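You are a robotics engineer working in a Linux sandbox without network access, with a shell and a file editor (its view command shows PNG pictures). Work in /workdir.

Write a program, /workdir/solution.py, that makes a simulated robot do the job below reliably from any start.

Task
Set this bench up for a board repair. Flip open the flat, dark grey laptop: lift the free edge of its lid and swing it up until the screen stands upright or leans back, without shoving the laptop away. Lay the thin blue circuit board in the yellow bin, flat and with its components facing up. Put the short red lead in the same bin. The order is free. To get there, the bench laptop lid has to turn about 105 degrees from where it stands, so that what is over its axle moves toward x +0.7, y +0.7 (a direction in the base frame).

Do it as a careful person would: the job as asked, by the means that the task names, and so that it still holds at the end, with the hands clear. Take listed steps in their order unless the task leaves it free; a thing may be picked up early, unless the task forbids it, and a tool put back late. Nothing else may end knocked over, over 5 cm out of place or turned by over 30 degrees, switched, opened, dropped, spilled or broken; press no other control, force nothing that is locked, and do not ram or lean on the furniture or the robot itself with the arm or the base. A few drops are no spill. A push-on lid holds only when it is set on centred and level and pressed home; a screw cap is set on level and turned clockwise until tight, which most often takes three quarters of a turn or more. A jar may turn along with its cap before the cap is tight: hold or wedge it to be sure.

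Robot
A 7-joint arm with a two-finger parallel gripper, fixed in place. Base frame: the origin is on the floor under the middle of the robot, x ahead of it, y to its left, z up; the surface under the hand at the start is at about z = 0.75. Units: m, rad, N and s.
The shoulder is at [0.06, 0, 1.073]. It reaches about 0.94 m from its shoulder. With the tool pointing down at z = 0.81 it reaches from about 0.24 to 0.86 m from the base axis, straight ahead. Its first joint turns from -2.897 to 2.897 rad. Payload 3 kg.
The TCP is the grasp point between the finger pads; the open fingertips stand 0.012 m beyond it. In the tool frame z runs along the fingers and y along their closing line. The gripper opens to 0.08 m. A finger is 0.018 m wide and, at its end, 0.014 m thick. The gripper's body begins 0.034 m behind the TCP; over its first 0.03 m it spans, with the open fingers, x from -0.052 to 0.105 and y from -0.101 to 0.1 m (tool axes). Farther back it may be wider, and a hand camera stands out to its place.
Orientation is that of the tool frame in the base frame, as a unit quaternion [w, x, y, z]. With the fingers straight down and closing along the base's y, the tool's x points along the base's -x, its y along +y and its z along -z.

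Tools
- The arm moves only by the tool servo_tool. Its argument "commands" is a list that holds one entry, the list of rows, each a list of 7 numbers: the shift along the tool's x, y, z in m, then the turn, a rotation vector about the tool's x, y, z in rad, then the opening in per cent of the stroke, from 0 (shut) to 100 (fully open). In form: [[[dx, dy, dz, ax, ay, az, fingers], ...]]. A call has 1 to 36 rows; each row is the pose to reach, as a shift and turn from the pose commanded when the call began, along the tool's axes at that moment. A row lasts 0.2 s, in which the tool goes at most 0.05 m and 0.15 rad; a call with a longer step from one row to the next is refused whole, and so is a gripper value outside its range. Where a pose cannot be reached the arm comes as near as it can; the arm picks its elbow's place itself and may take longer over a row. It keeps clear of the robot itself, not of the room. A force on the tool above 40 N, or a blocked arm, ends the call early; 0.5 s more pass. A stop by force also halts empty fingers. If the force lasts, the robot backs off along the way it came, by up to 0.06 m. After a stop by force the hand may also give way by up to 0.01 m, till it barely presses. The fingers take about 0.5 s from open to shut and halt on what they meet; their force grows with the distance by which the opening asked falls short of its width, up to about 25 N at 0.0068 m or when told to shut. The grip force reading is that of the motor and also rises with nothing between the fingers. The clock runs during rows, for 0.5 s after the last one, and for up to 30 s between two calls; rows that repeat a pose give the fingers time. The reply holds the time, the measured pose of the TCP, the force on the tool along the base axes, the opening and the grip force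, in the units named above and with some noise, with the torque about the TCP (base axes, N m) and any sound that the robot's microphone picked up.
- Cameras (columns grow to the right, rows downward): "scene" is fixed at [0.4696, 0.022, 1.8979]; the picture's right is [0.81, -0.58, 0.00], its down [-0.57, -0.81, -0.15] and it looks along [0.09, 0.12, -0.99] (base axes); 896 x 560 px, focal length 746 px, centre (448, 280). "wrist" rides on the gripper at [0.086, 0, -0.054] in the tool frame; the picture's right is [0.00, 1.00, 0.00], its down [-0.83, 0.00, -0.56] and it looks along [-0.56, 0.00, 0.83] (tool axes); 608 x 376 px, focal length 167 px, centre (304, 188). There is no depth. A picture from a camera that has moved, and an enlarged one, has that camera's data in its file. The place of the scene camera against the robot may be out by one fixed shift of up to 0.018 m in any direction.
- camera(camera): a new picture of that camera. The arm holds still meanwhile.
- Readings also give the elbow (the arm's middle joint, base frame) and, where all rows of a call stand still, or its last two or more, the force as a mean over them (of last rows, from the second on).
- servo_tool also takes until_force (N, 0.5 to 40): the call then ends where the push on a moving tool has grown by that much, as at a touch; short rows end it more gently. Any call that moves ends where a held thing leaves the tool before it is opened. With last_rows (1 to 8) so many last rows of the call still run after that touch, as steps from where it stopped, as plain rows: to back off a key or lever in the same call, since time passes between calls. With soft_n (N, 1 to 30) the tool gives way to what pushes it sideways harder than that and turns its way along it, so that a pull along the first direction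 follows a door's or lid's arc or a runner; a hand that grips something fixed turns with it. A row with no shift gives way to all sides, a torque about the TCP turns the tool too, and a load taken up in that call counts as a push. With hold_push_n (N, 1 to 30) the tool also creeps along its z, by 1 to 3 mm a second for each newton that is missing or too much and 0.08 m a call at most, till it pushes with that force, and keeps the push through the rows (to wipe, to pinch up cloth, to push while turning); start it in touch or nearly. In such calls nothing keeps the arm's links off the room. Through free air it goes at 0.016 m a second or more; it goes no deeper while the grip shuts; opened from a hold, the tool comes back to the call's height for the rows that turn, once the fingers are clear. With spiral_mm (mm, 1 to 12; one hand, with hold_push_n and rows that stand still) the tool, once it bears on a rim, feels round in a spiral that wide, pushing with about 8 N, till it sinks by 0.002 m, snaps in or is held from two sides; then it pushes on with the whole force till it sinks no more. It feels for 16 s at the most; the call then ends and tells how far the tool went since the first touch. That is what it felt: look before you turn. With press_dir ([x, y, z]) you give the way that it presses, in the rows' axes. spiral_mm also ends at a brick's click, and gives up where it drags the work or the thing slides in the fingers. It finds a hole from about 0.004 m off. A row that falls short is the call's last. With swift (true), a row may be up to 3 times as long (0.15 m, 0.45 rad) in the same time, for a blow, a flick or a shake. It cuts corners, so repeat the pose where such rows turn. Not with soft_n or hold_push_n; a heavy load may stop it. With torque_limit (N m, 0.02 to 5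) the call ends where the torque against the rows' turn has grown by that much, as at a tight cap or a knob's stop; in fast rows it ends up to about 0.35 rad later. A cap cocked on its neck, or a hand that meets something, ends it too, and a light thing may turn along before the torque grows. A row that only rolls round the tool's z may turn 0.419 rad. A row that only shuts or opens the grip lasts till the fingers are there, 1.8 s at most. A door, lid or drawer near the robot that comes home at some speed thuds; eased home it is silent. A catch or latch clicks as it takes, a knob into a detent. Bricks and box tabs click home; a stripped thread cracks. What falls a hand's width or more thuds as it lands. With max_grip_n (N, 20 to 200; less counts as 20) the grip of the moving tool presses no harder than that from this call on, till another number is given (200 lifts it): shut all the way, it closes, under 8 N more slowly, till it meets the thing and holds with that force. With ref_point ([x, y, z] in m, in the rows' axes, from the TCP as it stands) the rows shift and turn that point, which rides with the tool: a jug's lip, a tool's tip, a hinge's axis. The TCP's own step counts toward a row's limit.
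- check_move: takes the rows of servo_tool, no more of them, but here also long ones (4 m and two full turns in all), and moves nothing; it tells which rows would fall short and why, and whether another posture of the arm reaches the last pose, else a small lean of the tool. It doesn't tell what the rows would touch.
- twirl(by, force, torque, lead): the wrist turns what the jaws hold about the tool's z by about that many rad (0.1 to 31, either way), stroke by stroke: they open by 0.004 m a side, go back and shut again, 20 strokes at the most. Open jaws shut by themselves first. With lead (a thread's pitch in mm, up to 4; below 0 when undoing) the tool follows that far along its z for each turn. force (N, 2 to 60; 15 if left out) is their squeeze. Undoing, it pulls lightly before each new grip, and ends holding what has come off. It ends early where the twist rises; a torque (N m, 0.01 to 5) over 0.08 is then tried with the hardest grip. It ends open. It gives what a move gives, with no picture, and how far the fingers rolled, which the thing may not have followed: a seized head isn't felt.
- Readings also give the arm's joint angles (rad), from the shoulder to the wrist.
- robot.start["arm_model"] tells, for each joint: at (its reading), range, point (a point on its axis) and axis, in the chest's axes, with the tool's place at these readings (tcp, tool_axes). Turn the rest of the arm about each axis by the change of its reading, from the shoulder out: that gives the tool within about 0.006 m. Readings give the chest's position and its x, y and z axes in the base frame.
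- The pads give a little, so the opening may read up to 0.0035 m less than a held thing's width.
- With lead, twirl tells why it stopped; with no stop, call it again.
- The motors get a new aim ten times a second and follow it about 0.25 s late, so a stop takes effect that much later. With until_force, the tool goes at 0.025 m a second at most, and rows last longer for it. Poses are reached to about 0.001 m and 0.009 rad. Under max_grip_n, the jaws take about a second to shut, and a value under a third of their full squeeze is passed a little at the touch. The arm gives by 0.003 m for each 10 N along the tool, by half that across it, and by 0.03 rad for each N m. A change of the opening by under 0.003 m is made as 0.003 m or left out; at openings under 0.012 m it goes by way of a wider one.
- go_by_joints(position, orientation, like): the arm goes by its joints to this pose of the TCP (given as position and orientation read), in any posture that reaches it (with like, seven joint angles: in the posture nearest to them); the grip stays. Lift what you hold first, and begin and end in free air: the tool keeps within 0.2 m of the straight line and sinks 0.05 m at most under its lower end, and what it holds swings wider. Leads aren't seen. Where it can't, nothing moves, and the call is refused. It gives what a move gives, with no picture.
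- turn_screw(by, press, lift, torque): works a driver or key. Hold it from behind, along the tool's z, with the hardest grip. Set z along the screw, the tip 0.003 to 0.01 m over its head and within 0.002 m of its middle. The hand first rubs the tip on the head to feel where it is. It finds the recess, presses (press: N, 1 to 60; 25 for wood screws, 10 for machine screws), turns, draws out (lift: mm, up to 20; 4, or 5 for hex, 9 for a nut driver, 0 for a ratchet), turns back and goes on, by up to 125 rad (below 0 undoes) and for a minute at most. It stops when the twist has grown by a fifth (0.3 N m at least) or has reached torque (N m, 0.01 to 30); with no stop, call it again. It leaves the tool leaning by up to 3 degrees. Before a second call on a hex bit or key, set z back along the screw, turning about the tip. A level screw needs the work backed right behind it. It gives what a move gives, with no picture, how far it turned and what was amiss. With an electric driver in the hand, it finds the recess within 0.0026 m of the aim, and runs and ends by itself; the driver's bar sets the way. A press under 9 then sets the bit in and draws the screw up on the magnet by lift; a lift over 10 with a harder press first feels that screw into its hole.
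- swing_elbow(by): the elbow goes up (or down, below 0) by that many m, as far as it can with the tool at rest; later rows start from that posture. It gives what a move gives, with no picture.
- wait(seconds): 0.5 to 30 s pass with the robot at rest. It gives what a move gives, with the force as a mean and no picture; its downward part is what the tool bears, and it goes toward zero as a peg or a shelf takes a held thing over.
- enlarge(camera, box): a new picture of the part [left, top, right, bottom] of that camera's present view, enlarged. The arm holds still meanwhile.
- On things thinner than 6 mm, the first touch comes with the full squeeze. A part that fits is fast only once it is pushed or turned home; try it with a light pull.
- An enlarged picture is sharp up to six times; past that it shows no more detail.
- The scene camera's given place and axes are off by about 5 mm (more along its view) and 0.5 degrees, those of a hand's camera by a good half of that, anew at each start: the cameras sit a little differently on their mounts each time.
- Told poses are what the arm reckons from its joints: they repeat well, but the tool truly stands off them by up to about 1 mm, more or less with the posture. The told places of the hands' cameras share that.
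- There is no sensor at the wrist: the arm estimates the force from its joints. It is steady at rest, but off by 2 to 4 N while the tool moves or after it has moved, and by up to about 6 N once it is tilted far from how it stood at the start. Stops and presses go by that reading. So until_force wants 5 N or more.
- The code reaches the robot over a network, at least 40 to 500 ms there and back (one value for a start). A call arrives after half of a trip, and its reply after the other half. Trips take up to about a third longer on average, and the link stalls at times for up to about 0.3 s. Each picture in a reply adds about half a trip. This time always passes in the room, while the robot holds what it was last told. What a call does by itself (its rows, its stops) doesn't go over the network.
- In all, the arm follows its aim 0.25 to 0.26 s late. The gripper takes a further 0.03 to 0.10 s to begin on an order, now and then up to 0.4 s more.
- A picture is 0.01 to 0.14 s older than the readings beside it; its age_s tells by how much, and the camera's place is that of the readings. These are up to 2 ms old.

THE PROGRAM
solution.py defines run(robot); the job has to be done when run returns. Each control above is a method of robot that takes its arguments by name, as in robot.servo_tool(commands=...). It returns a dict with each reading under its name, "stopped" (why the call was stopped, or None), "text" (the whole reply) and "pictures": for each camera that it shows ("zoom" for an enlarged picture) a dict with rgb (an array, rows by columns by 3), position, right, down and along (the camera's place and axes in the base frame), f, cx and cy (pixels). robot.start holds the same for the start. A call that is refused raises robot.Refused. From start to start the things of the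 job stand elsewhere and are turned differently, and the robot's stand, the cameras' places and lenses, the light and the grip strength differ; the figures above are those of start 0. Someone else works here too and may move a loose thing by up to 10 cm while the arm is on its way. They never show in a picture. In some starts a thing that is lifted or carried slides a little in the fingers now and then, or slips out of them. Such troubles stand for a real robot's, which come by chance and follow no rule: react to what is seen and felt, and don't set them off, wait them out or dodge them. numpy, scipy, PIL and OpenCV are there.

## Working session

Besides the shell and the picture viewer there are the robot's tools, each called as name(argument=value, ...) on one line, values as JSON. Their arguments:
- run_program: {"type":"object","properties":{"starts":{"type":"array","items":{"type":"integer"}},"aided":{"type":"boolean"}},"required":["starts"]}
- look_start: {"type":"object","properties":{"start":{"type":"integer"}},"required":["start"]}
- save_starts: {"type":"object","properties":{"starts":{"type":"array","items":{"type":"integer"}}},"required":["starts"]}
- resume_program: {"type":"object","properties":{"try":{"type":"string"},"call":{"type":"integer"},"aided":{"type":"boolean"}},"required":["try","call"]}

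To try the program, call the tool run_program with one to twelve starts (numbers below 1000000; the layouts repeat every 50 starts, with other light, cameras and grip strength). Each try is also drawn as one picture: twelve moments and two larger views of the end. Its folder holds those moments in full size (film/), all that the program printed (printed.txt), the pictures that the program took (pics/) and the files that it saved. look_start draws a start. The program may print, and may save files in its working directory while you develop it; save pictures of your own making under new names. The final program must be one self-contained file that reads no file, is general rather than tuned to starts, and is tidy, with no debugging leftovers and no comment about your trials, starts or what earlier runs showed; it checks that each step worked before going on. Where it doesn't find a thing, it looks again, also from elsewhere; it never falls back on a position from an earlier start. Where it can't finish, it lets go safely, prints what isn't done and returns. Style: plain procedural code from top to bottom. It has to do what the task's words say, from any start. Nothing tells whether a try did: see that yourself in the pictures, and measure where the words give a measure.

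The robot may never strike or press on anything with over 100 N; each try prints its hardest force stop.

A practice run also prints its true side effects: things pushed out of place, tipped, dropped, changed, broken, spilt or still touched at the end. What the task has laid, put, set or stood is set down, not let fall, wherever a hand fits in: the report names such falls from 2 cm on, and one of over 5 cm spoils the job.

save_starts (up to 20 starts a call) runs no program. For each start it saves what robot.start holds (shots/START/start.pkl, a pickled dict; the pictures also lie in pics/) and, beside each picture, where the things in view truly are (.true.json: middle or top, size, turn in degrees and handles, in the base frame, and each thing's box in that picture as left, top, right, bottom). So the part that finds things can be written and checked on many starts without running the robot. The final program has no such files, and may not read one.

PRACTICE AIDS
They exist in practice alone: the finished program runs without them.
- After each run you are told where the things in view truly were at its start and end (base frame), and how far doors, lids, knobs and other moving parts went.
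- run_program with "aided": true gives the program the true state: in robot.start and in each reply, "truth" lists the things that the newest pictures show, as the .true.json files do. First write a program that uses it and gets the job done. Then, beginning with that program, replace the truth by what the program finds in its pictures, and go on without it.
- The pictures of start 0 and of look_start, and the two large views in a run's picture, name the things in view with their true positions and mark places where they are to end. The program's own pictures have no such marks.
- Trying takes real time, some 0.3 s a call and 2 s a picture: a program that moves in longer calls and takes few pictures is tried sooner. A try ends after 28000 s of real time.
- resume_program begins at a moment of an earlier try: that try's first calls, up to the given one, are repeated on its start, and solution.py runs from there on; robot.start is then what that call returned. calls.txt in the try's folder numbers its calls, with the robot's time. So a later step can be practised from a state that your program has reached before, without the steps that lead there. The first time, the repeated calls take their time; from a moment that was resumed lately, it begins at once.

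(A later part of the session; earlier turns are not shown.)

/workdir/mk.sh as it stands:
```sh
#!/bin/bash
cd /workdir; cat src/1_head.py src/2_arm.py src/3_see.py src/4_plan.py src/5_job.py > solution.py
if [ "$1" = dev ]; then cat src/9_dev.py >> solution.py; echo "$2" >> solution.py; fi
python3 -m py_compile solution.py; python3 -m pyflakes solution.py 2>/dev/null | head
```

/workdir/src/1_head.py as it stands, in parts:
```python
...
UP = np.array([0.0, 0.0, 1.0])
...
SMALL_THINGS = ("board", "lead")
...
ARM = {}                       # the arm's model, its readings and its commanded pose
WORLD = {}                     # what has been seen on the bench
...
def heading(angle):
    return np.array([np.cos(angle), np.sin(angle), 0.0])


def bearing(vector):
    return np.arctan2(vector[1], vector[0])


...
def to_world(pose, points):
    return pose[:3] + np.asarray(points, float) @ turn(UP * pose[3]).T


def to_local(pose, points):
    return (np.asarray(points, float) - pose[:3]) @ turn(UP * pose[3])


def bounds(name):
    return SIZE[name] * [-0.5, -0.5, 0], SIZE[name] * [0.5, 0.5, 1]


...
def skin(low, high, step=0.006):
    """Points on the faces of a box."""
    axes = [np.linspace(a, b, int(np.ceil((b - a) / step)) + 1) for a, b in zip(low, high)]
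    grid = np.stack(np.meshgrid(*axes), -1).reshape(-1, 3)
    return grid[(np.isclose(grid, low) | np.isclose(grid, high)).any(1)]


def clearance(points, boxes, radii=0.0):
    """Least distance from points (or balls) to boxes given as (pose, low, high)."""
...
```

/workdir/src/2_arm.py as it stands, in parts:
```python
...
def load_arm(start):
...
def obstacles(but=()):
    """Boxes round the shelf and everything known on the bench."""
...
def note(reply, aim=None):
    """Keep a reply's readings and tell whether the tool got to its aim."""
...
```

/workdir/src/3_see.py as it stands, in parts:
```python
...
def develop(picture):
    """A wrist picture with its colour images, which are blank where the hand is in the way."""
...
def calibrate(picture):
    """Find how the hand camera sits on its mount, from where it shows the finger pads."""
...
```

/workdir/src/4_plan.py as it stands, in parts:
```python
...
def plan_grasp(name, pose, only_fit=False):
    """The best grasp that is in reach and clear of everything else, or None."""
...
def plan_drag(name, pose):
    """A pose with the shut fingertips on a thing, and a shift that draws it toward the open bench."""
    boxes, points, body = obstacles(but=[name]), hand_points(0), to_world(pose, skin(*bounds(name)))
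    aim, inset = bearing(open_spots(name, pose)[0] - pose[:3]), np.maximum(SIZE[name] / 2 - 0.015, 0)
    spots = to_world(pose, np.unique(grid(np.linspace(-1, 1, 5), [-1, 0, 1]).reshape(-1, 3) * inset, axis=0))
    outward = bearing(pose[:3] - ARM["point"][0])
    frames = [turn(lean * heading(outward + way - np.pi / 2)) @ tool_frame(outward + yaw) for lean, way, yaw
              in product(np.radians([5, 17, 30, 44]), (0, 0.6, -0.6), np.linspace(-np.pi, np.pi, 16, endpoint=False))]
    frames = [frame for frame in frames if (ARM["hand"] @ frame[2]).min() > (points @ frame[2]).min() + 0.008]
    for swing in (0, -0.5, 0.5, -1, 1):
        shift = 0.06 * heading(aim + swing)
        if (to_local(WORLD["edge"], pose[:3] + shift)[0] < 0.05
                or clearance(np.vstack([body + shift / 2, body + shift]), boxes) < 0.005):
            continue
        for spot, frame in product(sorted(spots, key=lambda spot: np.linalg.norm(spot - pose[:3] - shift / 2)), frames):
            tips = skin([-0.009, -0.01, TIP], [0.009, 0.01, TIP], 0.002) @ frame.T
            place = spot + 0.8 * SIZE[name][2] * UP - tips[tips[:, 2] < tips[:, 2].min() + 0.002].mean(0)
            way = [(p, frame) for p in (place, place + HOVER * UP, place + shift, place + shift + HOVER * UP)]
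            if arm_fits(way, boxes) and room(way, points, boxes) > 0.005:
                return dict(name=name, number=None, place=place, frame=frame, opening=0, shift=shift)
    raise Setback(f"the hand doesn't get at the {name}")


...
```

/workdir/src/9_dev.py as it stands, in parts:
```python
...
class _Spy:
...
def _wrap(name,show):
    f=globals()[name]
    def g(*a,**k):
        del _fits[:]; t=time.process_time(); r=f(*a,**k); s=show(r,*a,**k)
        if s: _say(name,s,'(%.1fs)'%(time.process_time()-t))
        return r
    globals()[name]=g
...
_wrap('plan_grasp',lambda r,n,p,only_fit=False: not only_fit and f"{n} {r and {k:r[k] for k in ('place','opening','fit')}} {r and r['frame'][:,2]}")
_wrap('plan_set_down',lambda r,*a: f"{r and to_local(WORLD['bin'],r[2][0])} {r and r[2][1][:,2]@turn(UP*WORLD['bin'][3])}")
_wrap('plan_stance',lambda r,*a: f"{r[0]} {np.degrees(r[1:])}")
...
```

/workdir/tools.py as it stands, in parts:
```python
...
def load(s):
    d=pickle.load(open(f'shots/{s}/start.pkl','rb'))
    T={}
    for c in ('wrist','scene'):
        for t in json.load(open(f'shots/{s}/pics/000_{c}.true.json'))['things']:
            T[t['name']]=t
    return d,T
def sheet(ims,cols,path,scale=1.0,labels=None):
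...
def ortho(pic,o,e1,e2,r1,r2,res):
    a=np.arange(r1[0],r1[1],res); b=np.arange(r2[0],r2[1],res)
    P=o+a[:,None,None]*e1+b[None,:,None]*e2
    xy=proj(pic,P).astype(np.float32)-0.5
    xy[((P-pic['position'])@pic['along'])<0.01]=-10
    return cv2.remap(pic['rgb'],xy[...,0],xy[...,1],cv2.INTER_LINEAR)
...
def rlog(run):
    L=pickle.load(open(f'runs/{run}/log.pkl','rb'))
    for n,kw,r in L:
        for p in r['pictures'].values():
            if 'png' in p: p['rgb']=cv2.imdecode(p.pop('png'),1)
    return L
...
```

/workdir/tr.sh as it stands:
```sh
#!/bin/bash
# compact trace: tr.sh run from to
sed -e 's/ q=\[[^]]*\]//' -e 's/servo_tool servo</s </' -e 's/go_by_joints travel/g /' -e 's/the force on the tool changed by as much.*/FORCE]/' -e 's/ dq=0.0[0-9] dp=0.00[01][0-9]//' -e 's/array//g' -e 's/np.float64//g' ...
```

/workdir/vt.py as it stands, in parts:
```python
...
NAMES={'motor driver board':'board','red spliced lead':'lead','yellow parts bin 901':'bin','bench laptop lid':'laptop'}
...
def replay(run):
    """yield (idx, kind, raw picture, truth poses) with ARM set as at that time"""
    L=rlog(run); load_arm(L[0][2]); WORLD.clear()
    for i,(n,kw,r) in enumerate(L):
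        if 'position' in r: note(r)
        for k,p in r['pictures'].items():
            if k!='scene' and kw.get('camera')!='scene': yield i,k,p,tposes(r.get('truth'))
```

```bash
cd /workdir && cat > t13.py <<'E'
from vt import *
import sys,os
Ws=pickle.load(open('worlds.pkl','rb')); name=sys.argv[1]
fn=f'hard_{name}.pkl'
if not os.path.exists(fn):
    rng=np.random.default_rng(1); H=[]
    for s,W in Ws.items():
        d,T=load(s); load_arm(d)
        for k in range(10):
            WORLD.clear(); WORLD.update(W,missed=[])
            while True:
                pose=W[name]+(k>0)*np.r_[rng.uniform(0.03,0.1)*heading(rng.uniform(0,7)),rng.uniform(0,7)]
                pts=to_world(pose,skin(*bounds(name)))
                if k==0 or clearance(pts,obstacles(but=[name]))>0.008 and to_local(W['edge'],pts)[:,0].min()>-0.005: break
            WORLD[name]=pose
            if plan_grasp(name,pose) is None: H.append((s,k,pose))
    pickle.dump(H,open(fn,'wb'))
for s,k,pose in pickle.load(open(fn,'rb')):
    W=Ws[s]; d,T=load(s); load_arm(d); WORLD.clear(); WORLD.update(W,missed=[]); WORLD[name]=pose
    pts=to_world(pose,skin(*bounds(name))); near=np.linalg.norm((pts-ARM['point'][0])[:,:2],axis=1).min()
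    if near>0.885: continue
    r=pose[:3]-ARM['point'][0]; t=time.time()
    try: g=plan_grasp(name,pose) or plan_drag(name,pose); o='drag %s %s'%(g['frame'][:,2],to_local(pose,g['place'])) if 'shift' in g else 'GRASP'
    except Setback: o='NONE'
    print(s,k,o,'%.1fs'%(time.time()-t),'edge',to_local(W['edge'],pose[:3])[:2].round(3),'reach %.3f near %.3f rel %.0f'%(np.linalg.norm(r[:2]),near,np.degrees(pose[3]-bearing(r))%360),'bin %.3f'%clearance(pts,[(W['bin'],*bounds('bin'))]))
E
sed -i 's/(0, 0.6, -0.6), np.linspace(-np.pi, np.pi, 16, endpoint=False))\]/(0, 0.4, -0.4, 0.9, -0.9), np.arange(-12, 12) * np.pi \/ 12)]/' src/4_plan.py
python3 t13.py board > /tmp/b.txt & python3 t13.py lead; wait; cat /tmp/b.txt
```

```text
0 3 NONE 8.3s edge [ 0.299 -0.422] reach 0.896 near 0.881 rel 79 bin 0.304
0 7 drag [ 0.6487 -0.2486 -0.7193] [ 0.0492 -0.0021  0.0226] 2.4s edge [ 0.353 -0.375] reach 0.900 near 0.873 rel 248 bin 0.271
2 8 NONE 3.8s edge [ 0.42 -0.3 ] reach 0.934 near 0.882 rel 220 bin 0.213
3 2 NONE 3.1s edge [ 0.425 -0.313] reach 0.940 near 0.883 rel 328 bin 0.175
3 5 NONE 2.2s edge [ 0.481 -0.174] reach 0.922 near 0.881 rel 55 bin 0.086
3 9 NONE 2.9s edge [ 0.416 -0.176] reach 0.863 near 0.853 rel 96 bin 0.042
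4 6 drag [ 0.4259  0.5488 -0.7193] [0.0214 0.0014 0.0234] 3.1s edge [ 0.253 -0.259] reach 0.886 near 0.881 rel 91 bin 0.117
4 7 drag [ 0.4511  0.5283 -0.7193] [0.0538 0.0006 0.0234] 7.8s edge [ 0.233 -0.296] reach 0.893 near 0.878 rel 101 bin 0.145
4 8 NONE 6.1s edge [ 0.317 -0.177] reach 0.893 near 0.848 rel 311 bin 0.029
6 1 drag [ 0.2387  0.1688 -0.9563] [-0.0027 -0.0025  0.0217] 2.2s edge [ 0.342 -0.148] reach 0.828 near 0.764 rel 163 bin 0.012
11 7 NONE 5.7s edge [ 0.278 -0.178] reach 0.886 near 0.845 rel 125 bin 0.026
11 8 drag [ 0.3045  0.3966 -0.866 ] [0.0013 0.0005 0.0225] 2.0s edge [ 0.237 -0.124] reach 0.818 near 0.752 rel 354 bin 0.012
15 0 drag [ 0.0866  0.0095 -0.9962] [-0.0254 -0.      0.02  ] 1.6s edge [ 0.304 -0.167] reach 0.837 near 0.772 rel 9 bin 0.038
15 3 drag [ 0.2891  0.0438 -0.9563] [0.0458 0.003  0.0221] 1.6s edge [ 0.36  -0.166] reach 0.880 near 0.826 rel 217 bin 0.074
15 4 NONE 7.1s edge [ 0.362 -0.231] reach 0.922 near 0.871 rel 42 bin 0.142
15 5 NONE 5.6s edge [ 0.336 -0.121] reach 0.834 near 0.789 rel 49 bin 0.028
15 6 NONE 10.3s edge [ 0.313 -0.227] reach 0.882 near 0.862 rel 106 bin 0.086
15 9 drag [ 0.2914  0.0236 -0.9563] [-0.046   0.0033  0.0221] 6.8s edge [ 0.315 -0.207] reach 0.871 near 0.817 rel 322 bin 0.058
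16 7 NONE 6.1s edge [ 0.344 -0.145] reach 0.875 near 0.844 rel 244 bin 0.035
16 8 drag [ 0.2922  0.6302 -0.7193] [-0.0523  0.0003  0.0226] 1.4s edge [ 0.282 -0.113] reach 0.805 near 0.751 rel 36 bin 0.018
16 9 NONE 9.1s edge [ 0.349 -0.203] reach 0.911 near 0.881 rel 295 bin 0.061
6 8 drag [ 0.0843  0.022  -0.9962] [ 0.017  -0.0209  0.0132] 0.9s edge [ 0.163 -0.005] reach 0.600 near 0.546 rel 300 bin 0.011
6 9 drag [ 0.085   0.0194 -0.9962] [-0.0007 -0.0208  0.0132] 1.0s edge [ 0.169 -0.031] reach 0.619 near 0.560 rel 311 bin 0.015
8 1 NONE 25.3s edge [ 0.282 -0.257] reach 0.908 near 0.848 rel 224 bin 0.124
8 2 drag [ 0.4089 -0.5615 -0.7193] [ 0.0367 -0.0035  0.0167] 6.8s edge [ 0.212 -0.333] reach 0.922 near 0.869 rel 175 bin 0.178
8 4 drag [ 0.1865 -0.2251 -0.9563] [ 0.0165 -0.018   0.0145] 0.5s edge [ 0.223 -0.257] reach 0.869 near 0.816 rel 243 bin 0.120
8 8 drag [ 0.1878 -0.2241 -0.9563] [ 0.0017 -0.0153  0.0153] 0.5s edge [ 0.214 -0.24 ] reach 0.850 near 0.813 rel 275 bin 0.085
```

```bash
cd /workdir && python3 - <<'E'
p='src/9_dev.py'; s=open(p).read()
s=s.replace("_wrap('plan_set_down'","_wrap('plan_drag',lambda r,n,p: f\"{r['frame'][:,2]} {to_local(p,r['place'])} {r['shift']} from {p}\")\n_wrap('plan_set_down'")
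open(p,'w').write(s)
E
./mk.sh dev
```

```text
(no output)
```

run_program(starts=[15,8,11], aided=true)

```text
start 15: the program ran to its end; ended at 164 s after 99 calls; force stops 0; side effects: none; picture: runs/012_start15/film.png
truly, at the start (base frame, m): bench laptop lid middle [0.48, 0.326, 0.774], turned to -0.0 degrees (shut 0.0, open 125.0); motor driver board middle [0.61, 0.025, 0.756], turned 26.0 degrees; yellow parts bin 901 top [0.798, 0.234, 0.754], turned -37.0 degrees; red spliced lead middle [0.892, 0.091, 0.755], turned 15.0 degrees
truly, at the end (base frame, m): bench laptop lid middle [0.583, 0.429, 0.883], turned to 105.2 degrees (shut 0.0, open 125.0); motor driver board middle [0.793, 0.229, 0.76], turned -35.0 degrees; yellow parts bin 901 top [0.798, 0.234, 0.754], turned -37.0 degrees; red spliced lead middle [0.758, 0.177, 0.759], turned 143.0 degrees; bench laptop middle [0.479, 0.326, 0.759], turned -45.0 degrees; yellow parts bin middle [0.798, 0.234, 0.81], turned -37.0 degrees
truly, parts that move: bench laptop lid turns from 0 (shut) to 125 (open) degrees: -0 at the start, -0 to 105.2 on the way, 105.2 at the end
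The bench is set up.

start 8: the program ran to its end; ended at 170 s after 98 calls; force stops 0; side effects: none; picture: runs/012_start8/film.png
truly, at the start (base frame, m): bench laptop lid middle [0.57, -0.123, 0.774], turned to -0.0 degrees (shut 0.0, open 125.0); motor driver board middle [0.578, -0.672, 0.756], turned -110.0 degrees; yellow parts bin 901 top [0.73, -0.413, 0.754], turned -82.0 degrees; red spliced lead middle [0.431, -0.656, 0.755], turned 75.0 degrees
truly, at the end (base frame, m): bench laptop lid middle [0.715, -0.123, 0.883], turned to 104.5 degrees (shut 0.0, open 125.0); motor driver board middle [0.723, -0.416, 0.76], turned -82.0 degrees; yellow parts bin 901 top [0.73, -0.413, 0.754], turned -82.0 degrees; red spliced lead middle [0.664, -0.425, 0.759], turned 98.0 degrees; bench laptop middle [0.57, -0.123, 0.759], turned -90.0 degrees; yellow parts bin middle [0.73, -0.413, 0.81], turned -82.0 degrees
truly, parts that move: bench laptop lid turns from 0 (shut) to 125 (open) degrees: -0 at the start, -0 to 104.5 on the way, 104.5 at the end
The bench is set up.

start 11: the program ran to its end; ended at 151 s after 95 calls; force stops 0; side effects: drive was dropped, not set down; motor driver board was let fall 8 cm into its place; picture: runs/012_start11/film.png
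truly, at the start (base frame, m): bench laptop lid middle [0.543, 0.263, 0.774], turned to -0.0 degrees (shut 0.0, open 125.0); motor driver board middle [0.64, -0.009, 0.756], turned 128.0 degrees; yellow parts bin 901 top [0.861, 0.171, 0.754], turned -37.0 degrees; red spliced lead middle [0.933, -0.025, 0.755], turned 1.0 degrees
truly, at the end (base frame, m): bench laptop lid middle [0.646, 0.366, 0.882], turned to 105.4 degrees (shut 0.0, open 125.0); motor driver board middle [0.855, 0.152, 0.76], turned 156.0 degrees; yellow parts bin 901 top [0.861, 0.171, 0.754], turned -37.0 degrees; red spliced lead middle [0.816, 0.108, 0.759], turned 144.0 degrees; bench laptop middle [0.541, 0.263, 0.759], turned -46.0 degrees; yellow parts bin middle [0.861, 0.171, 0.81], turned -37.0 degrees
truly, parts that move: bench laptop lid turns from 0 (shut) to 125 (open) degrees: -0 at the start, -0 to 105.4 on the way, 105.4 at the end
Setback: stopped in row 9: the held thing left the tool; the commanded pose is now the measured one
The bench is set up.
```

```bash
cd /workdir && ./tr.sh 012_start11 0 45; echo; ./tr.sh 012_start15 20 62
```

```text
   # calibrate [ 0.0012  0.0025 -0.002 ] 0.78 (0.3s)
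1 camera look<survey<work
   # locate bin True err 1.0 -4.3 0.0 share 0.99 z=0.46 (1.0s)
2 g <look_at<survey t=4.0 p=[0.727, 0.0301, 1.05] F=[0.2, 0.0, 0.2] op=0.0799
3 camera look<look_at<survey
   # locate bin True err 1.3 -1.0 0.0 share 0.99 z=0.30 (1.0s)
   # locate laptop True err -0.0 -6.4 -0.2 share 0.98 z=0.30 (0.2s)
   # locate board True err -1.2 1.1 -1.0 share 0.78 z=0.30 (0.3s)
   # locate lead True err 1.3 -1.6 0.5 share 0.94 z=0.30 (0.7s)
   # find_clutter edge [ 0.6268 -0.0622  0.75    0.7809] [(([ 0.172, -0.792]), ([ 0.364, -0.472])), (([0.36 , 0.644]), ([0.496, 0.812]))] (0.0s)
4 g <look_at<find<stow t=8.2 p=[0.6077, -0.043, 0.9702] F=[0.4, 0.4, 0.0] op=0.0799
5 camera look<look_at<find<stow
   # locate bin True err 1.1 0.6 0.3 share 0.92 z=0.22 (1.0s)
   # locate board True err -1.0 1.6 -1.2 share 0.78 z=0.22 (0.3s)
   # plan_grasp board {'place': ([ 0.6585, -0.0363,  0.7626]), 'opening': 0.08, 'fit': np.True_} [ 0.0417 -0.0559 -0.9976] (0.0s)
6 g <hover_over<stow t=12.1 p=[0.6583, -0.0361, 0.8326] F=[0.2, 0.2, -0.4] op=0.0799
7 camera look<hover_over<stow
   # locate board True err -0.2 1.0 -0.7 share 0.80 z=0.08 (0.2s)
8 s <move<hover_over<stow t=13.6 p=[0.6586, -0.036, 0.7831] F=[-0.3, 0.2, 0.6] op=0.0799
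9 camera look<hover_over<stow
   # settle board err 0.0 1.2 -0.4 share 0.81 gap 1.8
10 s <move<pick_up<stow t=15.1 p=[0.659, -0.0363, 0.7676] F=[0.1, -0.2, 0.5] op=0.0799
11 s <feel<pick_up<stow t=17.8 p=[0.6586, -0.036, 0.7622] F=[1.3, 0.8, 0.9] op=0.0799 [stopped: stopped in row 10: FORCE]
12 s <move<pick_up<stow t=18.5 p=[0.6586, -0.036, 0.7623] F=[1.3, 0.8, 0.5] op=0.0799
13 s <set_grip<pick_up<stow t=19.9 p=[0.6587, -0.0359, 0.7621] F=[0.3, -0.1, 0.6] op=0.0689
14 s <move<pick_up<stow t=21.6 p=[0.6579, -0.0366, 0.8325] F=[-0.7, 0.0, -1.4] op=0.0689
15 camera look<pick_up<stow
   # check_hold ok True fit (([ 0.001 , -0.0103]), (0.8181818181818182)) load centre [-0.0327 -0.      0.0095] true [-0.0329 -0.001   0.0032] tilt 0 (0.0s)
   # plan_set_down [-0.018  -0.0295  0.0356] [ 0.     -0.2419 -0.9703] (1.4s)
16 g <lay_in_bin<stow t=24.5 p=[0.7709, 0.0025, 0.8639] F=[-0.2, 0.8, -1.2] op=0.0689
17 camera look<lay_in_bin<stow
   # check_hold ok True fit (([ 0.0011, -0.0132]), (0.8347107438016529)) load centre [-0.0327 -0.      0.0095] true [-0.0328 -0.0012  0.004 ] tilt 10 (0.0s)
   # settle bin err 0.5 -0.2 -0.2 share 0.29 gap 1.4
   # plan_set_down [-0.018  -0.0295  0.0356] [ 0.     -0.2419 -0.9703] (1.3s)
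18 s <move<travel<lay_in_bin t=26.7 p=[0.77, 0.0017, 0.8633] F=[-0.4, 0.6, -1.6] op=0.0689
19 s <move<lay_in_bin<stow t=29.3 p=[0.8733, 0.1381, 0.8536] F=[-0.1, 1.3, -1.0] op=0.0 [stopped: stopped in row 9: the held thing left the tool; the commanded pose is now the measured one]
   # SETBACK stopped in row 9: the held thing left the tool; the commanded pose is now the measured one
20 s <back_off<back_off t=30.7 p=[0.8731, 0.1377, 0.8999] F=[-0.6, 0.0, -1.2] op=0.0
21 s <set_grip<let_go<stow t=32.4 p=[0.8731, 0.1377, 0.8999] F=[-0.5, 0.0, -1.2] op=0.0799
22 g <look_at<find<stow t=33.8 p=[0.8448, 0.1094, 0.8999] F=[-0.6, 0.1, -1.9] op=0.0799
23 g <look_at<find<stow t=36.6 p=[0.8309, 0.0958, 0.9696] F=[-0.1, 0.3, -1.3] op=0.0799
24 camera look<look_at<find<stow
   # locate bin True err 0.0 -0.9 -0.6 share 0.99 z=0.22 (1.1s)
   # locate board True err -0.2 1.2 -0.5 share 0.99 z=0.22 (0.3s)
25 g <look_at<find<stow t=39.0 p=[0.8471, -0.0247, 0.9704] F=[0.3, 0.5, 0.2] op=0.0799
26 camera look<look_at<find<stow
   # locate bin True err -0.6 -1.1 -0.5 share 0.98 z=0.22 (0.9s)
   # locate lead True err -0.1 -1.6 0.2 share 0.92 z=0.22 (0.4s)
   # plan_grasp lead {'place': ([ 0.8829, -0.0276,  0.7639]), 'opening': (0.05603844096085782), 'fit': False} [ 0.1685  0.1964 -0.9659] (1.5s)
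27 s <set_grip<hover_over<stow t=43.4 p=[0.8468, -0.0235, 0.9699] F=[0.2, 0.0, -0.3] op=0.0559
28 g <hover_over<stow t=44.6 p=[0.8834, -0.0278, 0.8342] F=[-0.8, 1.5, -0.6] op=0.0559
29 camera look<hover_over<stow
   # locate lead True err -0.9 -1.4 0.4 share 0.81 z=0.08 (0.3s)
30 s <move<hover_over<stow t=46.3 p=[0.8831, -0.0272, 0.7842] F=[-0.2, 1.4, -0.8] op=0.0559
31 camera look<hover_over<stow
   # settle lead err -1.0 -1.6 1.1 share 0.52 gap 1.7
32 s <move<pick_up<stow t=47.9 p=[0.883, -0.0274, 0.7687] F=[1.0, 0.5, -1.1] op=0.0559
33 s <feel<pick_up<stow t=50.2 p=[0.8833, -0.0273, 0.7632] F=[-0.1, 0.2, 0.9] op=0.0559 [stopped: stopped in row 9: FORCE]
34 s <move<pick_up<stow t=51.0 p=[0.8834, -0.0273, 0.7632] F=[-0.2, 0.0, 0.4] op=0.0559
35 s <set_grip<pick_up<stow t=52.5 p=[0.8829, -0.0273, 0.7632] F=[0.3, 0.2, 0.0] op=0.0094
36 s <move<pick_up<stow t=54.3 p=[0.8821, -0.0274, 0.8334] F=[0.0, 0.0, -1.4] op=0.0091
37 camera look<pick_up<stow
   # check_hold ok False fit None load centre [-0.046  -0.      0.0216] true [-0.0476 -0.0007  0.0204] tilt 48 (0.0s)
38 g <lay_on_bench<stow t=56.0 p=[0.8114, -0.0987, 0.834] F=[1.2, 0.9, -0.7] op=0.0091
39 g <lay_on_bench<stow t=57.7 p=[0.7003, -0.0796, 0.834] F=[-0.5, 0.8, -0.3] op=0.0091
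40 s <move<lay_on_bench<stow t=59.2 p=[0.7007, -0.0798, 0.769] F=[0.1, -0.3, -0.1] op=0.0091
41 s <feel<lay_on_bench<stow t=61.2 p=[0.7004, -0.0795, 0.7633] F=[0.9, 1.1, 0.5] op=0.0091
42 s <set_grip<let_go<lay_on_bench t=62.8 p=[0.7004, -0.0795, 0.7632] F=[1.1, 1.1, 2.0] op=0.0554
43 s <move<lay_on_bench<stow t=64.1 p=[0.7001, -0.0795, 0.8335] F=[-0.5, 0.4, -0.8] op=0.0554
44 s <set_grip<let_go<stow t=65.5 p=[0.7002, -0.0795, 0.8335] F=[-0.6, 0.2, -0.7] op=0.0794
45 g <look_at<find<stow t=66.8 p=[0.6906, -0.084, 0.9699] F=[1.0, 0.8, -1.9] op=0.0794

20 s <lay_in_bin<stow t=33.5 p=[0.7712, 0.2464, 0.7857] F=[2.2, -0.1, 1.8] op=0.0692
21 s <set_grip<let_go<lay_in_bin t=34.8 p=[0.7706, 0.2461, 0.7855] F=[2.3, -1.1, 2.2] op=0.0792
22 s <move<lay_in_bin<stow t=36.4 p=[0.7701, 0.2461, 0.8532] F=[2.6, -0.3, 2.7] op=0.0792
23 s <move<lay_in_bin<stow t=38.4 p=[0.6611, 0.1007, 0.8632] F=[2.0, 0.3, 2.4] op=0.0792
24 s <set_grip<let_go<stow t=39.6 p=[0.6616, 0.1005, 0.8634] F=[1.6, 0.3, 3.2] op=0.0792
25 g <look_at<find<stow t=40.5 p=[0.6599, 0.0996, 0.8923] F=[2.0, -0.2, 3.4] op=0.0792
26 g <look_at<find<stow t=42.8 p=[0.7558, 0.1926, 0.9696] F=[-0.5, 0.8, 1.0] op=0.0792
27 camera look<look_at<find<stow
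   # locate bin True err 2.0 -0.1 -0.4 share 0.99 z=0.22 (1.0s)
   # locate board True err -0.1 1.4 -0.3 share 0.99 z=0.22 (0.3s)
28 g <look_at<find<stow t=46.1 p=[0.8517, 0.0503, 0.9701] F=[-0.9, 0.6, 1.9] op=0.0792
29 camera look<look_at<find<stow
   # locate bin True err 1.5 1.4 0.1 share 0.99 z=0.22 (0.9s)
   # locate lead True err 1.4 0.3 -0.3 share 0.92 z=0.22 (0.4s)
   # plan_grasp lead {'place': ([0.8546, 0.0815, 0.7649]), 'opening': (0.07961399327501135), 'fit': False} [ 0.1816  0.6705 -0.7193] (2.1s)
30 s <set_grip<hover_over<stow t=50.7 p=[0.8516, 0.0506, 0.9702] F=[-1.1, 0.7, 2.0] op=0.0792
31 g <hover_over<stow t=54.4 p=[0.855, 0.0818, 0.905] F=[0.9, -0.7, 4.0] op=0.0792
32 g <hover_over<stow t=55.4 p=[0.8545, 0.0809, 0.8356] F=[3.2, 0.1, 3.4] op=0.0792
33 camera look<hover_over<stow
   # locate lead True err -0.2 0.4 -0.4 share 0.89 z=0.09 (0.3s)
34 s <move<hover_over<stow t=57.1 p=[0.8546, 0.0812, 0.7849] F=[1.9, -2.0, 4.2] op=0.0792
35 camera look<hover_over<stow
   # settle lead err -0.6 0.8 -0.4 share 0.87 gap 2.2
36 s <move<pick_up<stow t=58.7 p=[0.8546, 0.0815, 0.7703] F=[2.1, -1.0, 5.3] op=0.0792
37 s <feel<pick_up<stow t=61.5 p=[0.8546, 0.0814, 0.7647] F=[1.6, -0.2, 5.0] op=0.079 [stopped: stopped in row 10: FORCE]
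38 s <move<pick_up<stow t=62.2 p=[0.8547, 0.0815, 0.7648] F=[1.9, -0.2, 5.0] op=0.0792
39 s <set_grip<pick_up<stow t=63.8 p=[0.8549, 0.0815, 0.7652] F=[2.5, -0.1, 6.2] op=0.0097
40 s <move<pick_up<stow t=65.6 p=[0.8539, 0.0817, 0.8335] F=[3.4, -1.3, 2.1] op=0.0097
41 camera look<pick_up<stow
   # check_hold ok False fit None load centre [ 0.0219 -0.      0.0349] true [ 0.0255 -0.0001  0.0396] tilt 1 (0.0s)
42 g <lay_on_bench<stow t=67.8 p=[0.7123, -0.0601, 0.8539] F=[1.7, -0.2, 0.7] op=0.0095
43 g <lay_on_bench<stow t=68.6 p=[0.7023, -0.0572, 0.8354] F=[2.0, 0.4, 1.4] op=0.0095
44 s <move<lay_on_bench<stow t=70.2 p=[0.7025, -0.0574, 0.7693] F=[0.1, 1.8, 3.2] op=0.0095
45 s <feel<lay_on_bench<stow t=72.2 p=[0.7026, -0.0575, 0.7651] F=[-1.5, 1.6, 5.9] op=0.0095
46 s <set_grip<let_go<lay_on_bench t=73.8 p=[0.7023, -0.0577, 0.7645] F=[-0.3, 0.6, 6.4] op=0.0794
47 s <move<lay_on_bench<stow t=75.1 p=[0.7018, -0.0569, 0.8347] F=[1.8, -0.3, 1.7] op=0.0797
48 s <set_grip<let_go<stow t=76.3 p=[0.702, -0.0572, 0.8348] F=[1.8, -0.2, 2.0] op=0.0797
49 g <look_at<find<stow t=79.5 p=[0.67, -0.0606, 0.9707] F=[0.3, -0.1, 1.2] op=0.0797
50 camera look<look_at<find<stow
   # locate bin True err 1.6 4.6 2.0 share 0.96 z=0.22 (1.0s)
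   # locate lead True err 2.0 -0.2 0.4 share 0.93 z=0.22 (0.4s)
   # plan_grasp lead {'place': ([ 0.7056, -0.0498,  0.7626]), 'opening': (0.024), 'fit': np.True_} [-0.0176 -0.0675 -0.9976] (0.0s)
51 s <set_grip<hover_over<stow t=82.6 p=[0.67, -0.0608, 0.9704] F=[0.5, 0.0, 0.9] op=0.0244
52 g <hover_over<stow t=83.9 p=[0.7057, -0.0498, 0.8319] F=[0.8, -1.0, 2.9] op=0.0244
53 camera look<hover_over<stow
   # locate lead True err 1.7 0.2 0.5 share 0.80 z=0.08 (0.3s)
54 s <move<hover_over<stow t=85.5 p=[0.7059, -0.0497, 0.7829] F=[1.6, 1.5, 0.0] op=0.0244
55 camera look<hover_over<stow
   # settle lead err 1.8 0.3 0.3 share 0.75 gap 0.6
56 s <move<pick_up<stow t=87.1 p=[0.7055, -0.0495, 0.7674] F=[1.8, -0.4, 2.2] op=0.0244
57 s <feel<pick_up<stow t=89.5 p=[0.7055, -0.0498, 0.7629] F=[1.3, -0.5, 2.7] op=0.0244 [stopped: stopped in row 9: FORCE]
58 s <move<pick_up<stow t=90.3 p=[0.7056, -0.0497, 0.7629] F=[1.5, -0.4, 2.6] op=0.0244
59 s <set_grip<pick_up<stow t=91.6 p=[0.7055, -0.0497, 0.7629] F=[1.2, -0.4, 2.6] op=0.0095
60 s <move<pick_up<stow t=93.4 p=[0.7051, -0.0502, 0.8318] F=[0.5, 0.6, 0.1] op=0.0095
61 camera look<pick_up<stow
   # check_hold ok True fit (([-0.0002,  0.0034]), (0.7012448132780082)) load centre [-0.0404  0.      0.0048] true [-0.0389 -0.0002  0.0051] tilt 0 (0.1s)
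   # plan_set_down [-0.069  -0.0381  0.0366] [ 0.     -0.2419 -0.9703] (1.0s)
62 g <lay_in_bin<stow t=96.5 p=[0.7178, 0.0605, 0.8684] F=[1.1, 0.5, 0.9] op=0.0094
```

View /workdir/runs/012_start11/film.png

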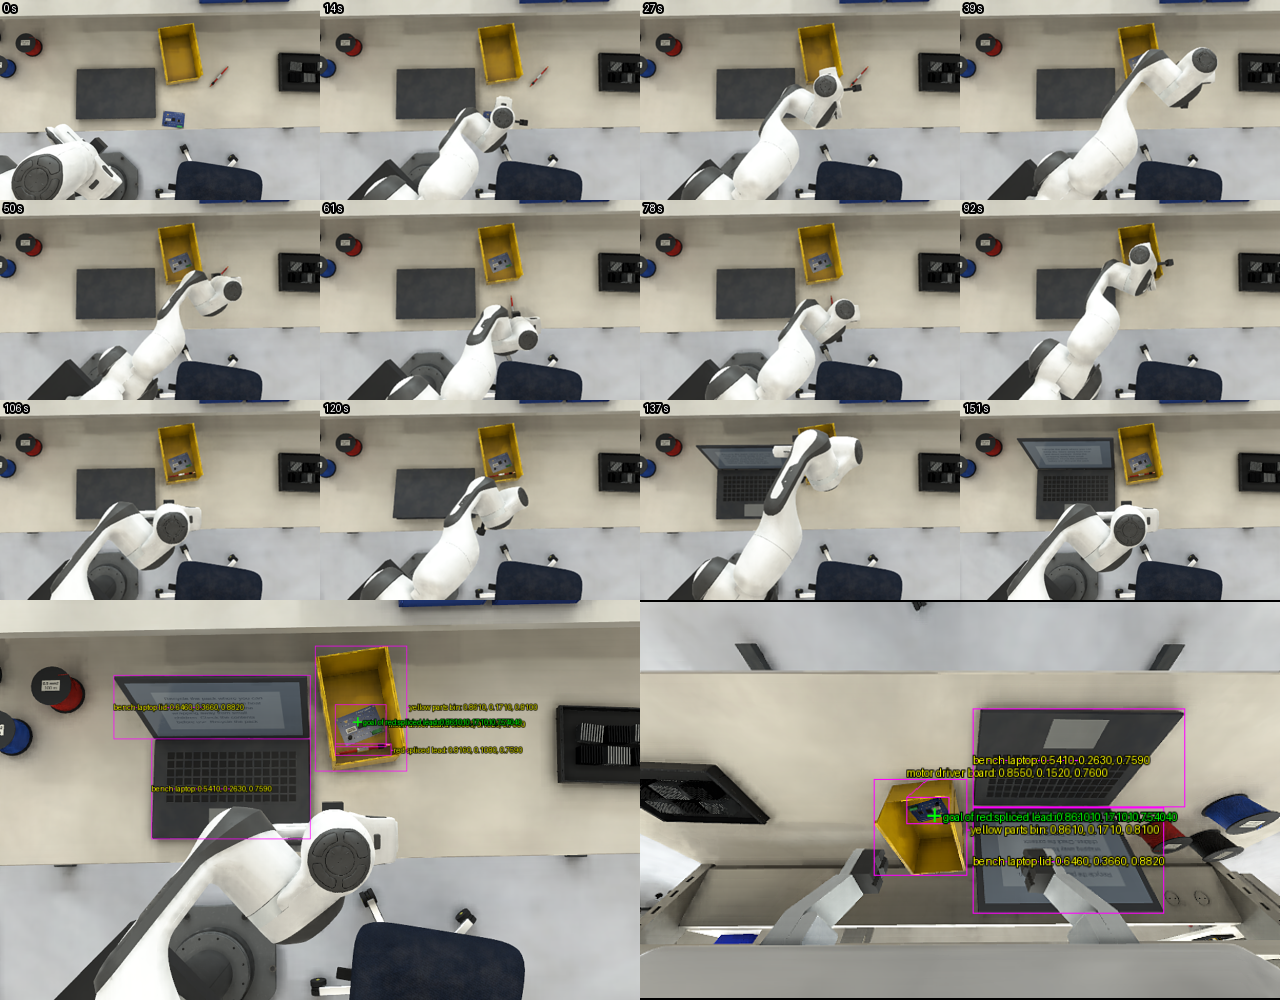

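```bash
cd /workdir && cat > t14.py <<'E'
from vt import *
import sys
for run in sys.argv[1:]:
    L=rlog(run); load_arm(L[0][2]); print('==',run); held=False
    for i,(n,kw,r) in enumerate(L):
        if 'position' in r:
            note(r); t=r['time_s']; gf=r['gripper_force']
            shut = n=='servo_tool' and kw['commands'][0][-1][6]==0
            if n=='servo_tool':
                if shut and not held: t0=t; print(i,' shut t=%.1f op %.4f gf %.1f z %.4f'%(t,r['opening'],gf,r['position'][2]))
                if held and not shut: print(i,' open after %.1f'%(t-t0))
                held=shut
            if held and (r['opening']<0.003): print(i,n,'  EMPTY t=+%.1f z=%.3f'%(t-t0,r['position'][2]),r['stopped'], [v for k,v in r.items() if 'sound' in k or 'hear' in k])
        if held and n=='camera' and ARM['opening']>0.003:
            for th in r.get('truth') or []:
                nm=NAMES.get(th['name'])
                if nm in SMALL_THINGS and np.linalg.norm(th['centre']-ARM['place'])<0.07: print(i,'     ',nm,'t=+%.1f'%(t-t0),(th['centre']-ARM['place'])@ARM['frame'],'tilt',th['tilt'],'tool tilt %.1f'%np.degrees(np.arccos(-ARM['frame'][2,2])),'op',ARM['opening'],'gf',gf, th['foot_top_z'])
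E
python3 t14.py 011_start{0,1,2,3,4,5,6,7} 012_start{8,11,15}
```

```text
== 011_start0
13  shut t=22.0 op 0.0689 gf 24.8 z 0.7625
15       board t=+1.9 [-0.0334 -0.001   0.0032] tilt 0 tool tilt 4.1 op 0.0689 gf 25.0 [0.82, 0.833]
17       board t=+6.3 [-0.0338 -0.0003  0.0038] tilt 10 tool tilt 14.2 op 0.0689 gf 25.2 [0.849, 0.879]
20  open after 14.9
37  shut t=64.5 op 0.0090 gf 25.5 z 0.7647
39       lead t=+2.0 [-0.0149  0.0006  0.0176] tilt 1 tool tilt 25.4 op 0.009 gf 25.2 [0.819, 0.831]
43  open after 10.8
56  shut t=94.8 op 0.0059 gf 24.6 z 0.7624
58       lead t=+2.0 [-0.0418 -0.0002  0.0106] tilt 8 tool tilt 4.1 op 0.0056 gf 25.0 [0.804, 0.833]
61       lead t=+8.5 [-0.0402  0.0002  0.011 ] tilt 16 tool tilt 12.2 op 0.0056 gf 24.8 [0.853, 0.9]
64  open after 16.5
== 011_start1
13  shut t=21.2 op 0.0689 gf 29.0 z 0.7633
15       board t=+1.9 [-0.0309  0.0007  0.0046] tilt 0 tool tilt 3.9 op 0.0689 gf 29.1 [0.819, 0.832]
18       board t=+7.8 [-0.0313 -0.0001  0.0051] tilt 10 tool tilt 13.9 op 0.0689 gf 29.3 [0.848, 0.878]
21  open after 15.9
40  shut t=66.8 op 0.0056 gf 28.5 z 0.7647
42       lead t=+1.9 [-0.0455  0.0003  0.0228] tilt 0 tool tilt 16.1 op 0.0056 gf 29.1 [0.819, 0.83]
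46  open after 10.0
59  shut t=97.6 op 0.0094 gf 28.5 z 0.7633
61       lead t=+1.9 [-0.0408  0.0005  0.0052] tilt 0 tool tilt 4.0 op 0.0094 gf 29.2 [0.819, 0.829]
63       lead t=+5.4 [-0.041   0.0005  0.0058] tilt 10 tool tilt 14.1 op 0.0094 gf 28.4 [0.848, 0.881]
66  open after 13.1
== 011_start2
15  shut t=20.8 op 0.0691 gf 20.0 z 0.7631
17       board t=+1.9 [-0.0329 -0.0001  0.0041] tilt 0 tool tilt 4.2 op 0.0691 gf 19.8 [0.819, 0.832]
19       board t=+6.0 [-0.0329  0.0002  0.0042] tilt 10 tool tilt 14.1 op 0.0691 gf 19.6 [0.85, 0.879]
22  open after 13.7
157  shut t=277.8 op 0.0099 gf 19.9 z 0.7655
159       lead t=+2.0 [-0.006   0.0005  0.0084] tilt 19 tool tilt 38.2 op 0.0099 gf 20.9 [0.818, 0.831]
163  open after 10.1
178  shut t=310.1 op 0.0094 gf 20.2 z 0.7631
180       lead t=+1.9 [-0.0397 -0.0003  0.0055] tilt 0 tool tilt 4.4 op 0.0094 gf 20.1 [0.819, 0.83]
182       lead t=+5.3 [-0.0406 -0.0003  0.0049] tilt 10 tool tilt 14.0 op 0.0094 gf 19.9 [0.848, 0.88]
185  open after 13.9
== 011_start3
13  shut t=19.3 op 0.0692 gf 27.0 z 0.7630
15       board t=+1.9 [-0.034   0.0011  0.0043] tilt 0 tool tilt 3.7 op 0.0692 gf 26.8 [0.819, 0.833]
17       board t=+5.3 [-0.0339  0.0012  0.0046] tilt 10 tool tilt 13.9 op 0.0692 gf 26.8 [0.85, 0.879]
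20  open after 13.5
88  shut t=145.9 op 0.0092 gf 26.7 z 0.7651
90       lead t=+1.8 [-0.0412  0.0004  0.03  ] tilt 1 tool tilt 25.0 op 0.0092 gf 27.2 [0.819, 0.831]
95  open after 10.4
108  shut t=173.7 op 0.0092 gf 27.2 z 0.7632
110       lead t=+1.8 [-0.0384  0.0012  0.005 ] tilt 0 tool tilt 4.4 op 0.0092 gf 27.6 [0.818, 0.83]
113       lead t=+6.5 [-0.0383  0.0008  0.0071] tilt 13 tool tilt 14.1 op 0.0092 gf 26.8 [0.844, 0.882]
115       lead t=+8.2 [-0.0388  0.0006  0.0066] tilt 10 tool tilt 12.0 op 0.0092 gf 26.5 [0.847, 0.88]
118  open after 15.4
== 011_start4
13  shut t=20.9 op 0.0688 gf 36.6 z 0.7630
15       board t=+1.8 [-0.0322  0.001   0.004 ] tilt 0 tool tilt 4.0 op 0.0688 gf 37.0 [0.819, 0.832]
17 go_by_joints   EMPTY t=+8.7 z=0.916 the held thing left the tool; the commanded pose is now the measured one ['thud']
18  open after 10.3
28  shut t=45.1 op 0.0688 gf 37.5 z 0.7629
30 servo_tool   EMPTY t=+2.5 z=0.840 None []
31  open after 4.1
41  shut t=63.0 op 0.0688 gf 37.0 z 0.7627
43       board t=+1.7 [-0.0394 -0.0001  0.0035] tilt 0 tool tilt 4.1 op 0.0688 gf 36.7 [0.82, 0.833]
45       board t=+4.5 [-0.0398 -0.0006  0.0032] tilt 12 tool tilt 16.1 op 0.0688 gf 37.0 [0.849, 0.882]
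48  open after 12.1
67  shut t=102.0 op 0.0090 gf 37.5 z 0.7631
69       lead t=+1.8 [-0.0181  0.0004  0.0102] tilt 0 tool tilt 5.8 op 0.009 gf 37.4 [0.819, 0.829]
74  open after 10.1
87  shut t=130.5 op 0.0092 gf 36.5 z 0.7628
89       lead t=+1.8 [-0.0391  0.0016  0.0047] tilt 0 tool tilt 3.9 op 0.0092 gf 36.6 [0.82, 0.83]
92       lead t=+8.1 [-0.0398 -0.0003  0.0069] tilt 12 tool tilt 14.0 op 0.0092 gf 37.0 [0.845, 0.883]
94       lead t=+10.3 [-0.0393 -0.      0.0073] tilt 10 tool tilt 11.9 op 0.0092 gf 37.2 [0.848, 0.881]
97  open after 17.4
== 011_start5
13  shut t=17.5 op 0.0688 gf 39.6 z 0.7632
15       board t=+1.8 [-0.0329 -0.0012  0.0045] tilt 0 tool tilt 4.2 op 0.0688 gf 40.4 [0.82, 0.833]
17       board t=+5.1 [-0.0319 -0.0004  0.0052] tilt 10 tool tilt 14.0 op 0.0688 gf 39.6 [0.849, 0.878]
20  open after 12.5
37  shut t=54.3 op 0.0056 gf 39.7 z 0.7629
39       lead t=+1.8 [-0.0414 -0.0003  0.0048] tilt 0 tool tilt 4.0 op 0.0056 gf 40.2 [0.819, 0.829]
42       lead t=+7.9 [-0.0383 -0.0001  0.0054] tilt 8 tool tilt 11.9 op 0.0056 gf 40.4 [0.856, 0.884]
45  open after 14.8
== 011_start6
13  shut t=20.1 op 0.0686 gf 35.1 z 0.7626
15       board t=+1.9 [-0.0322 -0.0001  0.0036] tilt 0 tool tilt 3.7 op 0.0686 gf 35.2 [0.82, 0.834]
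17 go_by_joints   EMPTY t=+7.3 z=0.889 the held thing left the tool; the commanded pose is now the measured one ['thud']
18  open after 9.0
27  shut t=42.5 op 0.0228 gf 35.1 z 0.7697
28 servo_tool   EMPTY t=+1.6 z=0.829 stopped in row 6: the held thing left the tool; the commanded pose is now the measured one []
29 servo_tool   EMPTY t=+2.4 z=0.840 None []
30  open after 4.1
50  shut t=77.4 op 0.0228 gf 34.8 z 0.7691
52       board t=+1.8 [ 0.0315 -0.0305 -0.0004] tilt 0 tool tilt 24.8 op 0.0228 gf 34.8 [0.82, 0.833]
56  open after 8.5
68  shut t=103.5 op 0.0686 gf 35.2 z 0.7623
69 servo_tool   EMPTY t=+1.7 z=0.812 stopped in row 5: the held thing left the tool; the commanded pose is now the measured one []
70 servo_tool   EMPTY t=+2.7 z=0.840 None []
71  open after 4.4
81  shut t=123.7 op 0.0686 gf 35.2 z 0.7624
83       board t=+1.8 [-0.0314 -0.0003  0.0044] tilt 0 tool tilt 3.9 op 0.0686 gf 34.8 [0.82, 0.833]
85 go_by_joints   EMPTY t=+10.9 z=0.936 None []
86 go_by_joints   EMPTY t=+12.0 z=0.876 None []
88  open after 13.9
98  shut t=151.4 op 0.0686 gf 35.0 z 0.7622
100       board t=+1.9 [-0.0314  0.0001  0.0043] tilt 0 tool tilt 4.0 op 0.0686 gf 34.7 [0.82, 0.833]
102       board t=+6.1 [-0.0318  0.0005  0.0039] tilt 10 tool tilt 14.1 op 0.0686 gf 34.9 [0.85, 0.88]
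105  open after 13.8
122  shut t=192.8 op 0.0056 gf 35.0 z 0.7633
124       lead t=+1.9 [0.0351 0.0001 0.0157] tilt 10 tool tilt 13.8 op 0.0056 gf 34.7 [0.819, 0.832]
129  open after 11.1
142  shut t=224.1 op 0.0056 gf 35.3 z 0.7622
144       lead t=+1.8 [-0.0398 -0.0003  0.0044] tilt 0 tool tilt 4.2 op 0.0056 gf 34.6 [0.821, 0.831]
147       lead t=+8.3 [-0.0401  0.0004  0.0045] tilt 8 tool tilt 12.1 op 0.0056 gf 35.0 [0.856, 0.884]
150  open after 15.8
== 011_start7
13  shut t=20.3 op 0.0689 gf 42.6 z 0.7629
15       board t=+1.8 [-0.0327  0.0001  0.0041] tilt 0 tool tilt 4.2 op 0.0689 gf 43.1 [0.82, 0.832]
17       board t=+5.2 [-0.0328  0.0005  0.0043] tilt 10 tool tilt 14.0 op 0.0689 gf 43.2 [0.85, 0.879]
20  open after 12.8
37  shut t=58.4 op 0.0091 gf 42.5 z 0.7625
39       lead t=+1.7 [-0.039   0.      0.0048] tilt 0 tool tilt 4.2 op 0.0091 gf 43.4 [0.82, 0.83]
42       lead t=+7.4 [-0.0383  0.0005  0.0047] tilt 12 tool tilt 16.2 op 0.0091 gf 42.7 [0.847, 0.884]
45  open after 14.4
== 012_start8
12  shut t=21.0 op 0.0230 gf 28.7 z 0.7694
14       board t=+1.9 [ 0.0304 -0.0298 -0.0027] tilt 0 tool tilt 30.1 op 0.023 gf 28.7 [0.82, 0.833]
19  open after 11.2
31  shut t=50.4 op 0.0690 gf 28.7 z 0.7639
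33       board t=+1.9 [-0.0336  0.0006  0.005 ] tilt 0 tool tilt 4.0 op 0.069 gf 28.9 [0.819, 0.831]
35       board t=+5.0 [-0.0336 -0.0002  0.0047] tilt 10 tool tilt 14.3 op 0.069 gf 29.4 [0.836, 0.866]
39  open after 15.5
58  shut t=93.1 op 0.0092 gf 29.4 z 0.7639
60       lead t=+1.8 [-0.0388 -0.      0.0066] tilt 0 tool tilt 4.1 op 0.0092 gf 29.0 [0.818, 0.828]
62       lead t=+5.3 [-0.0398 -0.0003  0.0063] tilt 10 tool tilt 13.9 op 0.0092 gf 28.9 [0.84, 0.872]
66  open after 14.9
== 012_start11
13  shut t=19.9 op 0.0689 gf 25.4 z 0.7621
15       board t=+1.7 [-0.0329 -0.001   0.0032] tilt 0 tool tilt 4.0 op 0.0689 gf 24.7 [0.82, 0.833]
17       board t=+4.6 [-0.0328 -0.0012  0.004 ] tilt 10 tool tilt 14.2 op 0.0689 gf 25.0 [0.837, 0.868]
19 servo_tool   EMPTY t=+9.4 z=0.854 stopped in row 9: the held thing left the tool; the commanded pose is now the measured one []
20 servo_tool   EMPTY t=+10.8 z=0.900 None []
21  open after 12.5
35  shut t=52.5 op 0.0094 gf 24.7 z 0.7632
37       lead t=+1.8 [-0.0476 -0.0007  0.0204] tilt 48 tool tilt 15.0 op 0.0091 gf 25.3 [0.819, 0.834]
42  open after 10.3
55  shut t=78.4 op 0.0094 gf 25.1 z 0.7620
57       lead t=+1.8 [-0.0402 -0.0002  0.0035] tilt 45 tool tilt 3.9 op 0.0094 gf 25.5 [0.819, 0.833]
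59       lead t=+5.4 [-0.0395 -0.0002  0.0046] tilt 46 tool tilt 13.8 op 0.0094 gf 24.8 [0.835, 0.873]
63  open after 14.4
== 012_start15
13  shut t=19.1 op 0.0692 gf 20.9 z 0.7628
15       board t=+1.8 [-0.0315 -0.0003  0.004 ] tilt 0 tool tilt 4.1 op 0.0692 gf 20.4 [0.82, 0.832]
17       board t=+5.8 [-0.033   0.0001  0.0036] tilt 10 tool tilt 14.2 op 0.0692 gf 21.4 [0.837, 0.868]
21  open after 15.7
39  shut t=63.8 op 0.0097 gf 20.9 z 0.7652
41       lead t=+1.8 [ 0.0255 -0.0001  0.0396] tilt 1 tool tilt 44.3 op 0.0097 gf 20.2 [0.817, 0.829]
46  open after 10.0
59  shut t=91.6 op 0.0095 gf 21.1 z 0.7629
61       lead t=+1.8 [-0.0389 -0.0002  0.0051] tilt 0 tool tilt 4.0 op 0.0095 gf 21.2 [0.819, 0.829]
63       lead t=+4.9 [-0.038   0.0013  0.0053] tilt 10 tool tilt 14.1 op 0.0094 gf 20.7 [0.837, 0.87]
67  open after 13.9
```

```bash
cd /workdir && python3 - <<'E'
from vt import *
ims=[]
for run,idx in (('012_start11',(7,9)),('012_start8',(7,9,14)),('011_start5',(7,9)),('011_start1',(7,9))):
    for i,k,p,W in replay(run):
        if i==0: calibrate(p)
        if i in idx and 'board' in W:
            p=develop(p); b=W['board']; 
            ims.append(ortho(p,b[:3]+0.0016*UP,-heading(b[3]+np.pi/2),heading(b[3]),(-0.05,0.05),(-0.065,0.065),0.0003))
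sheet(ims,3,'pics/board_ortho.png')
d,T=load(0); print(T['motor driver board'])
E
```

```text
{'name': 'motor driver board', 'centre': [0.498, 0.096, 0.756], 'size': [0.1, 0.07, 0.013], 'yaw': 65.0, 'tilt': 0, 'foot_top_z': [0.75, 0.763], 'box': [405, 310, 461, 383]}
```

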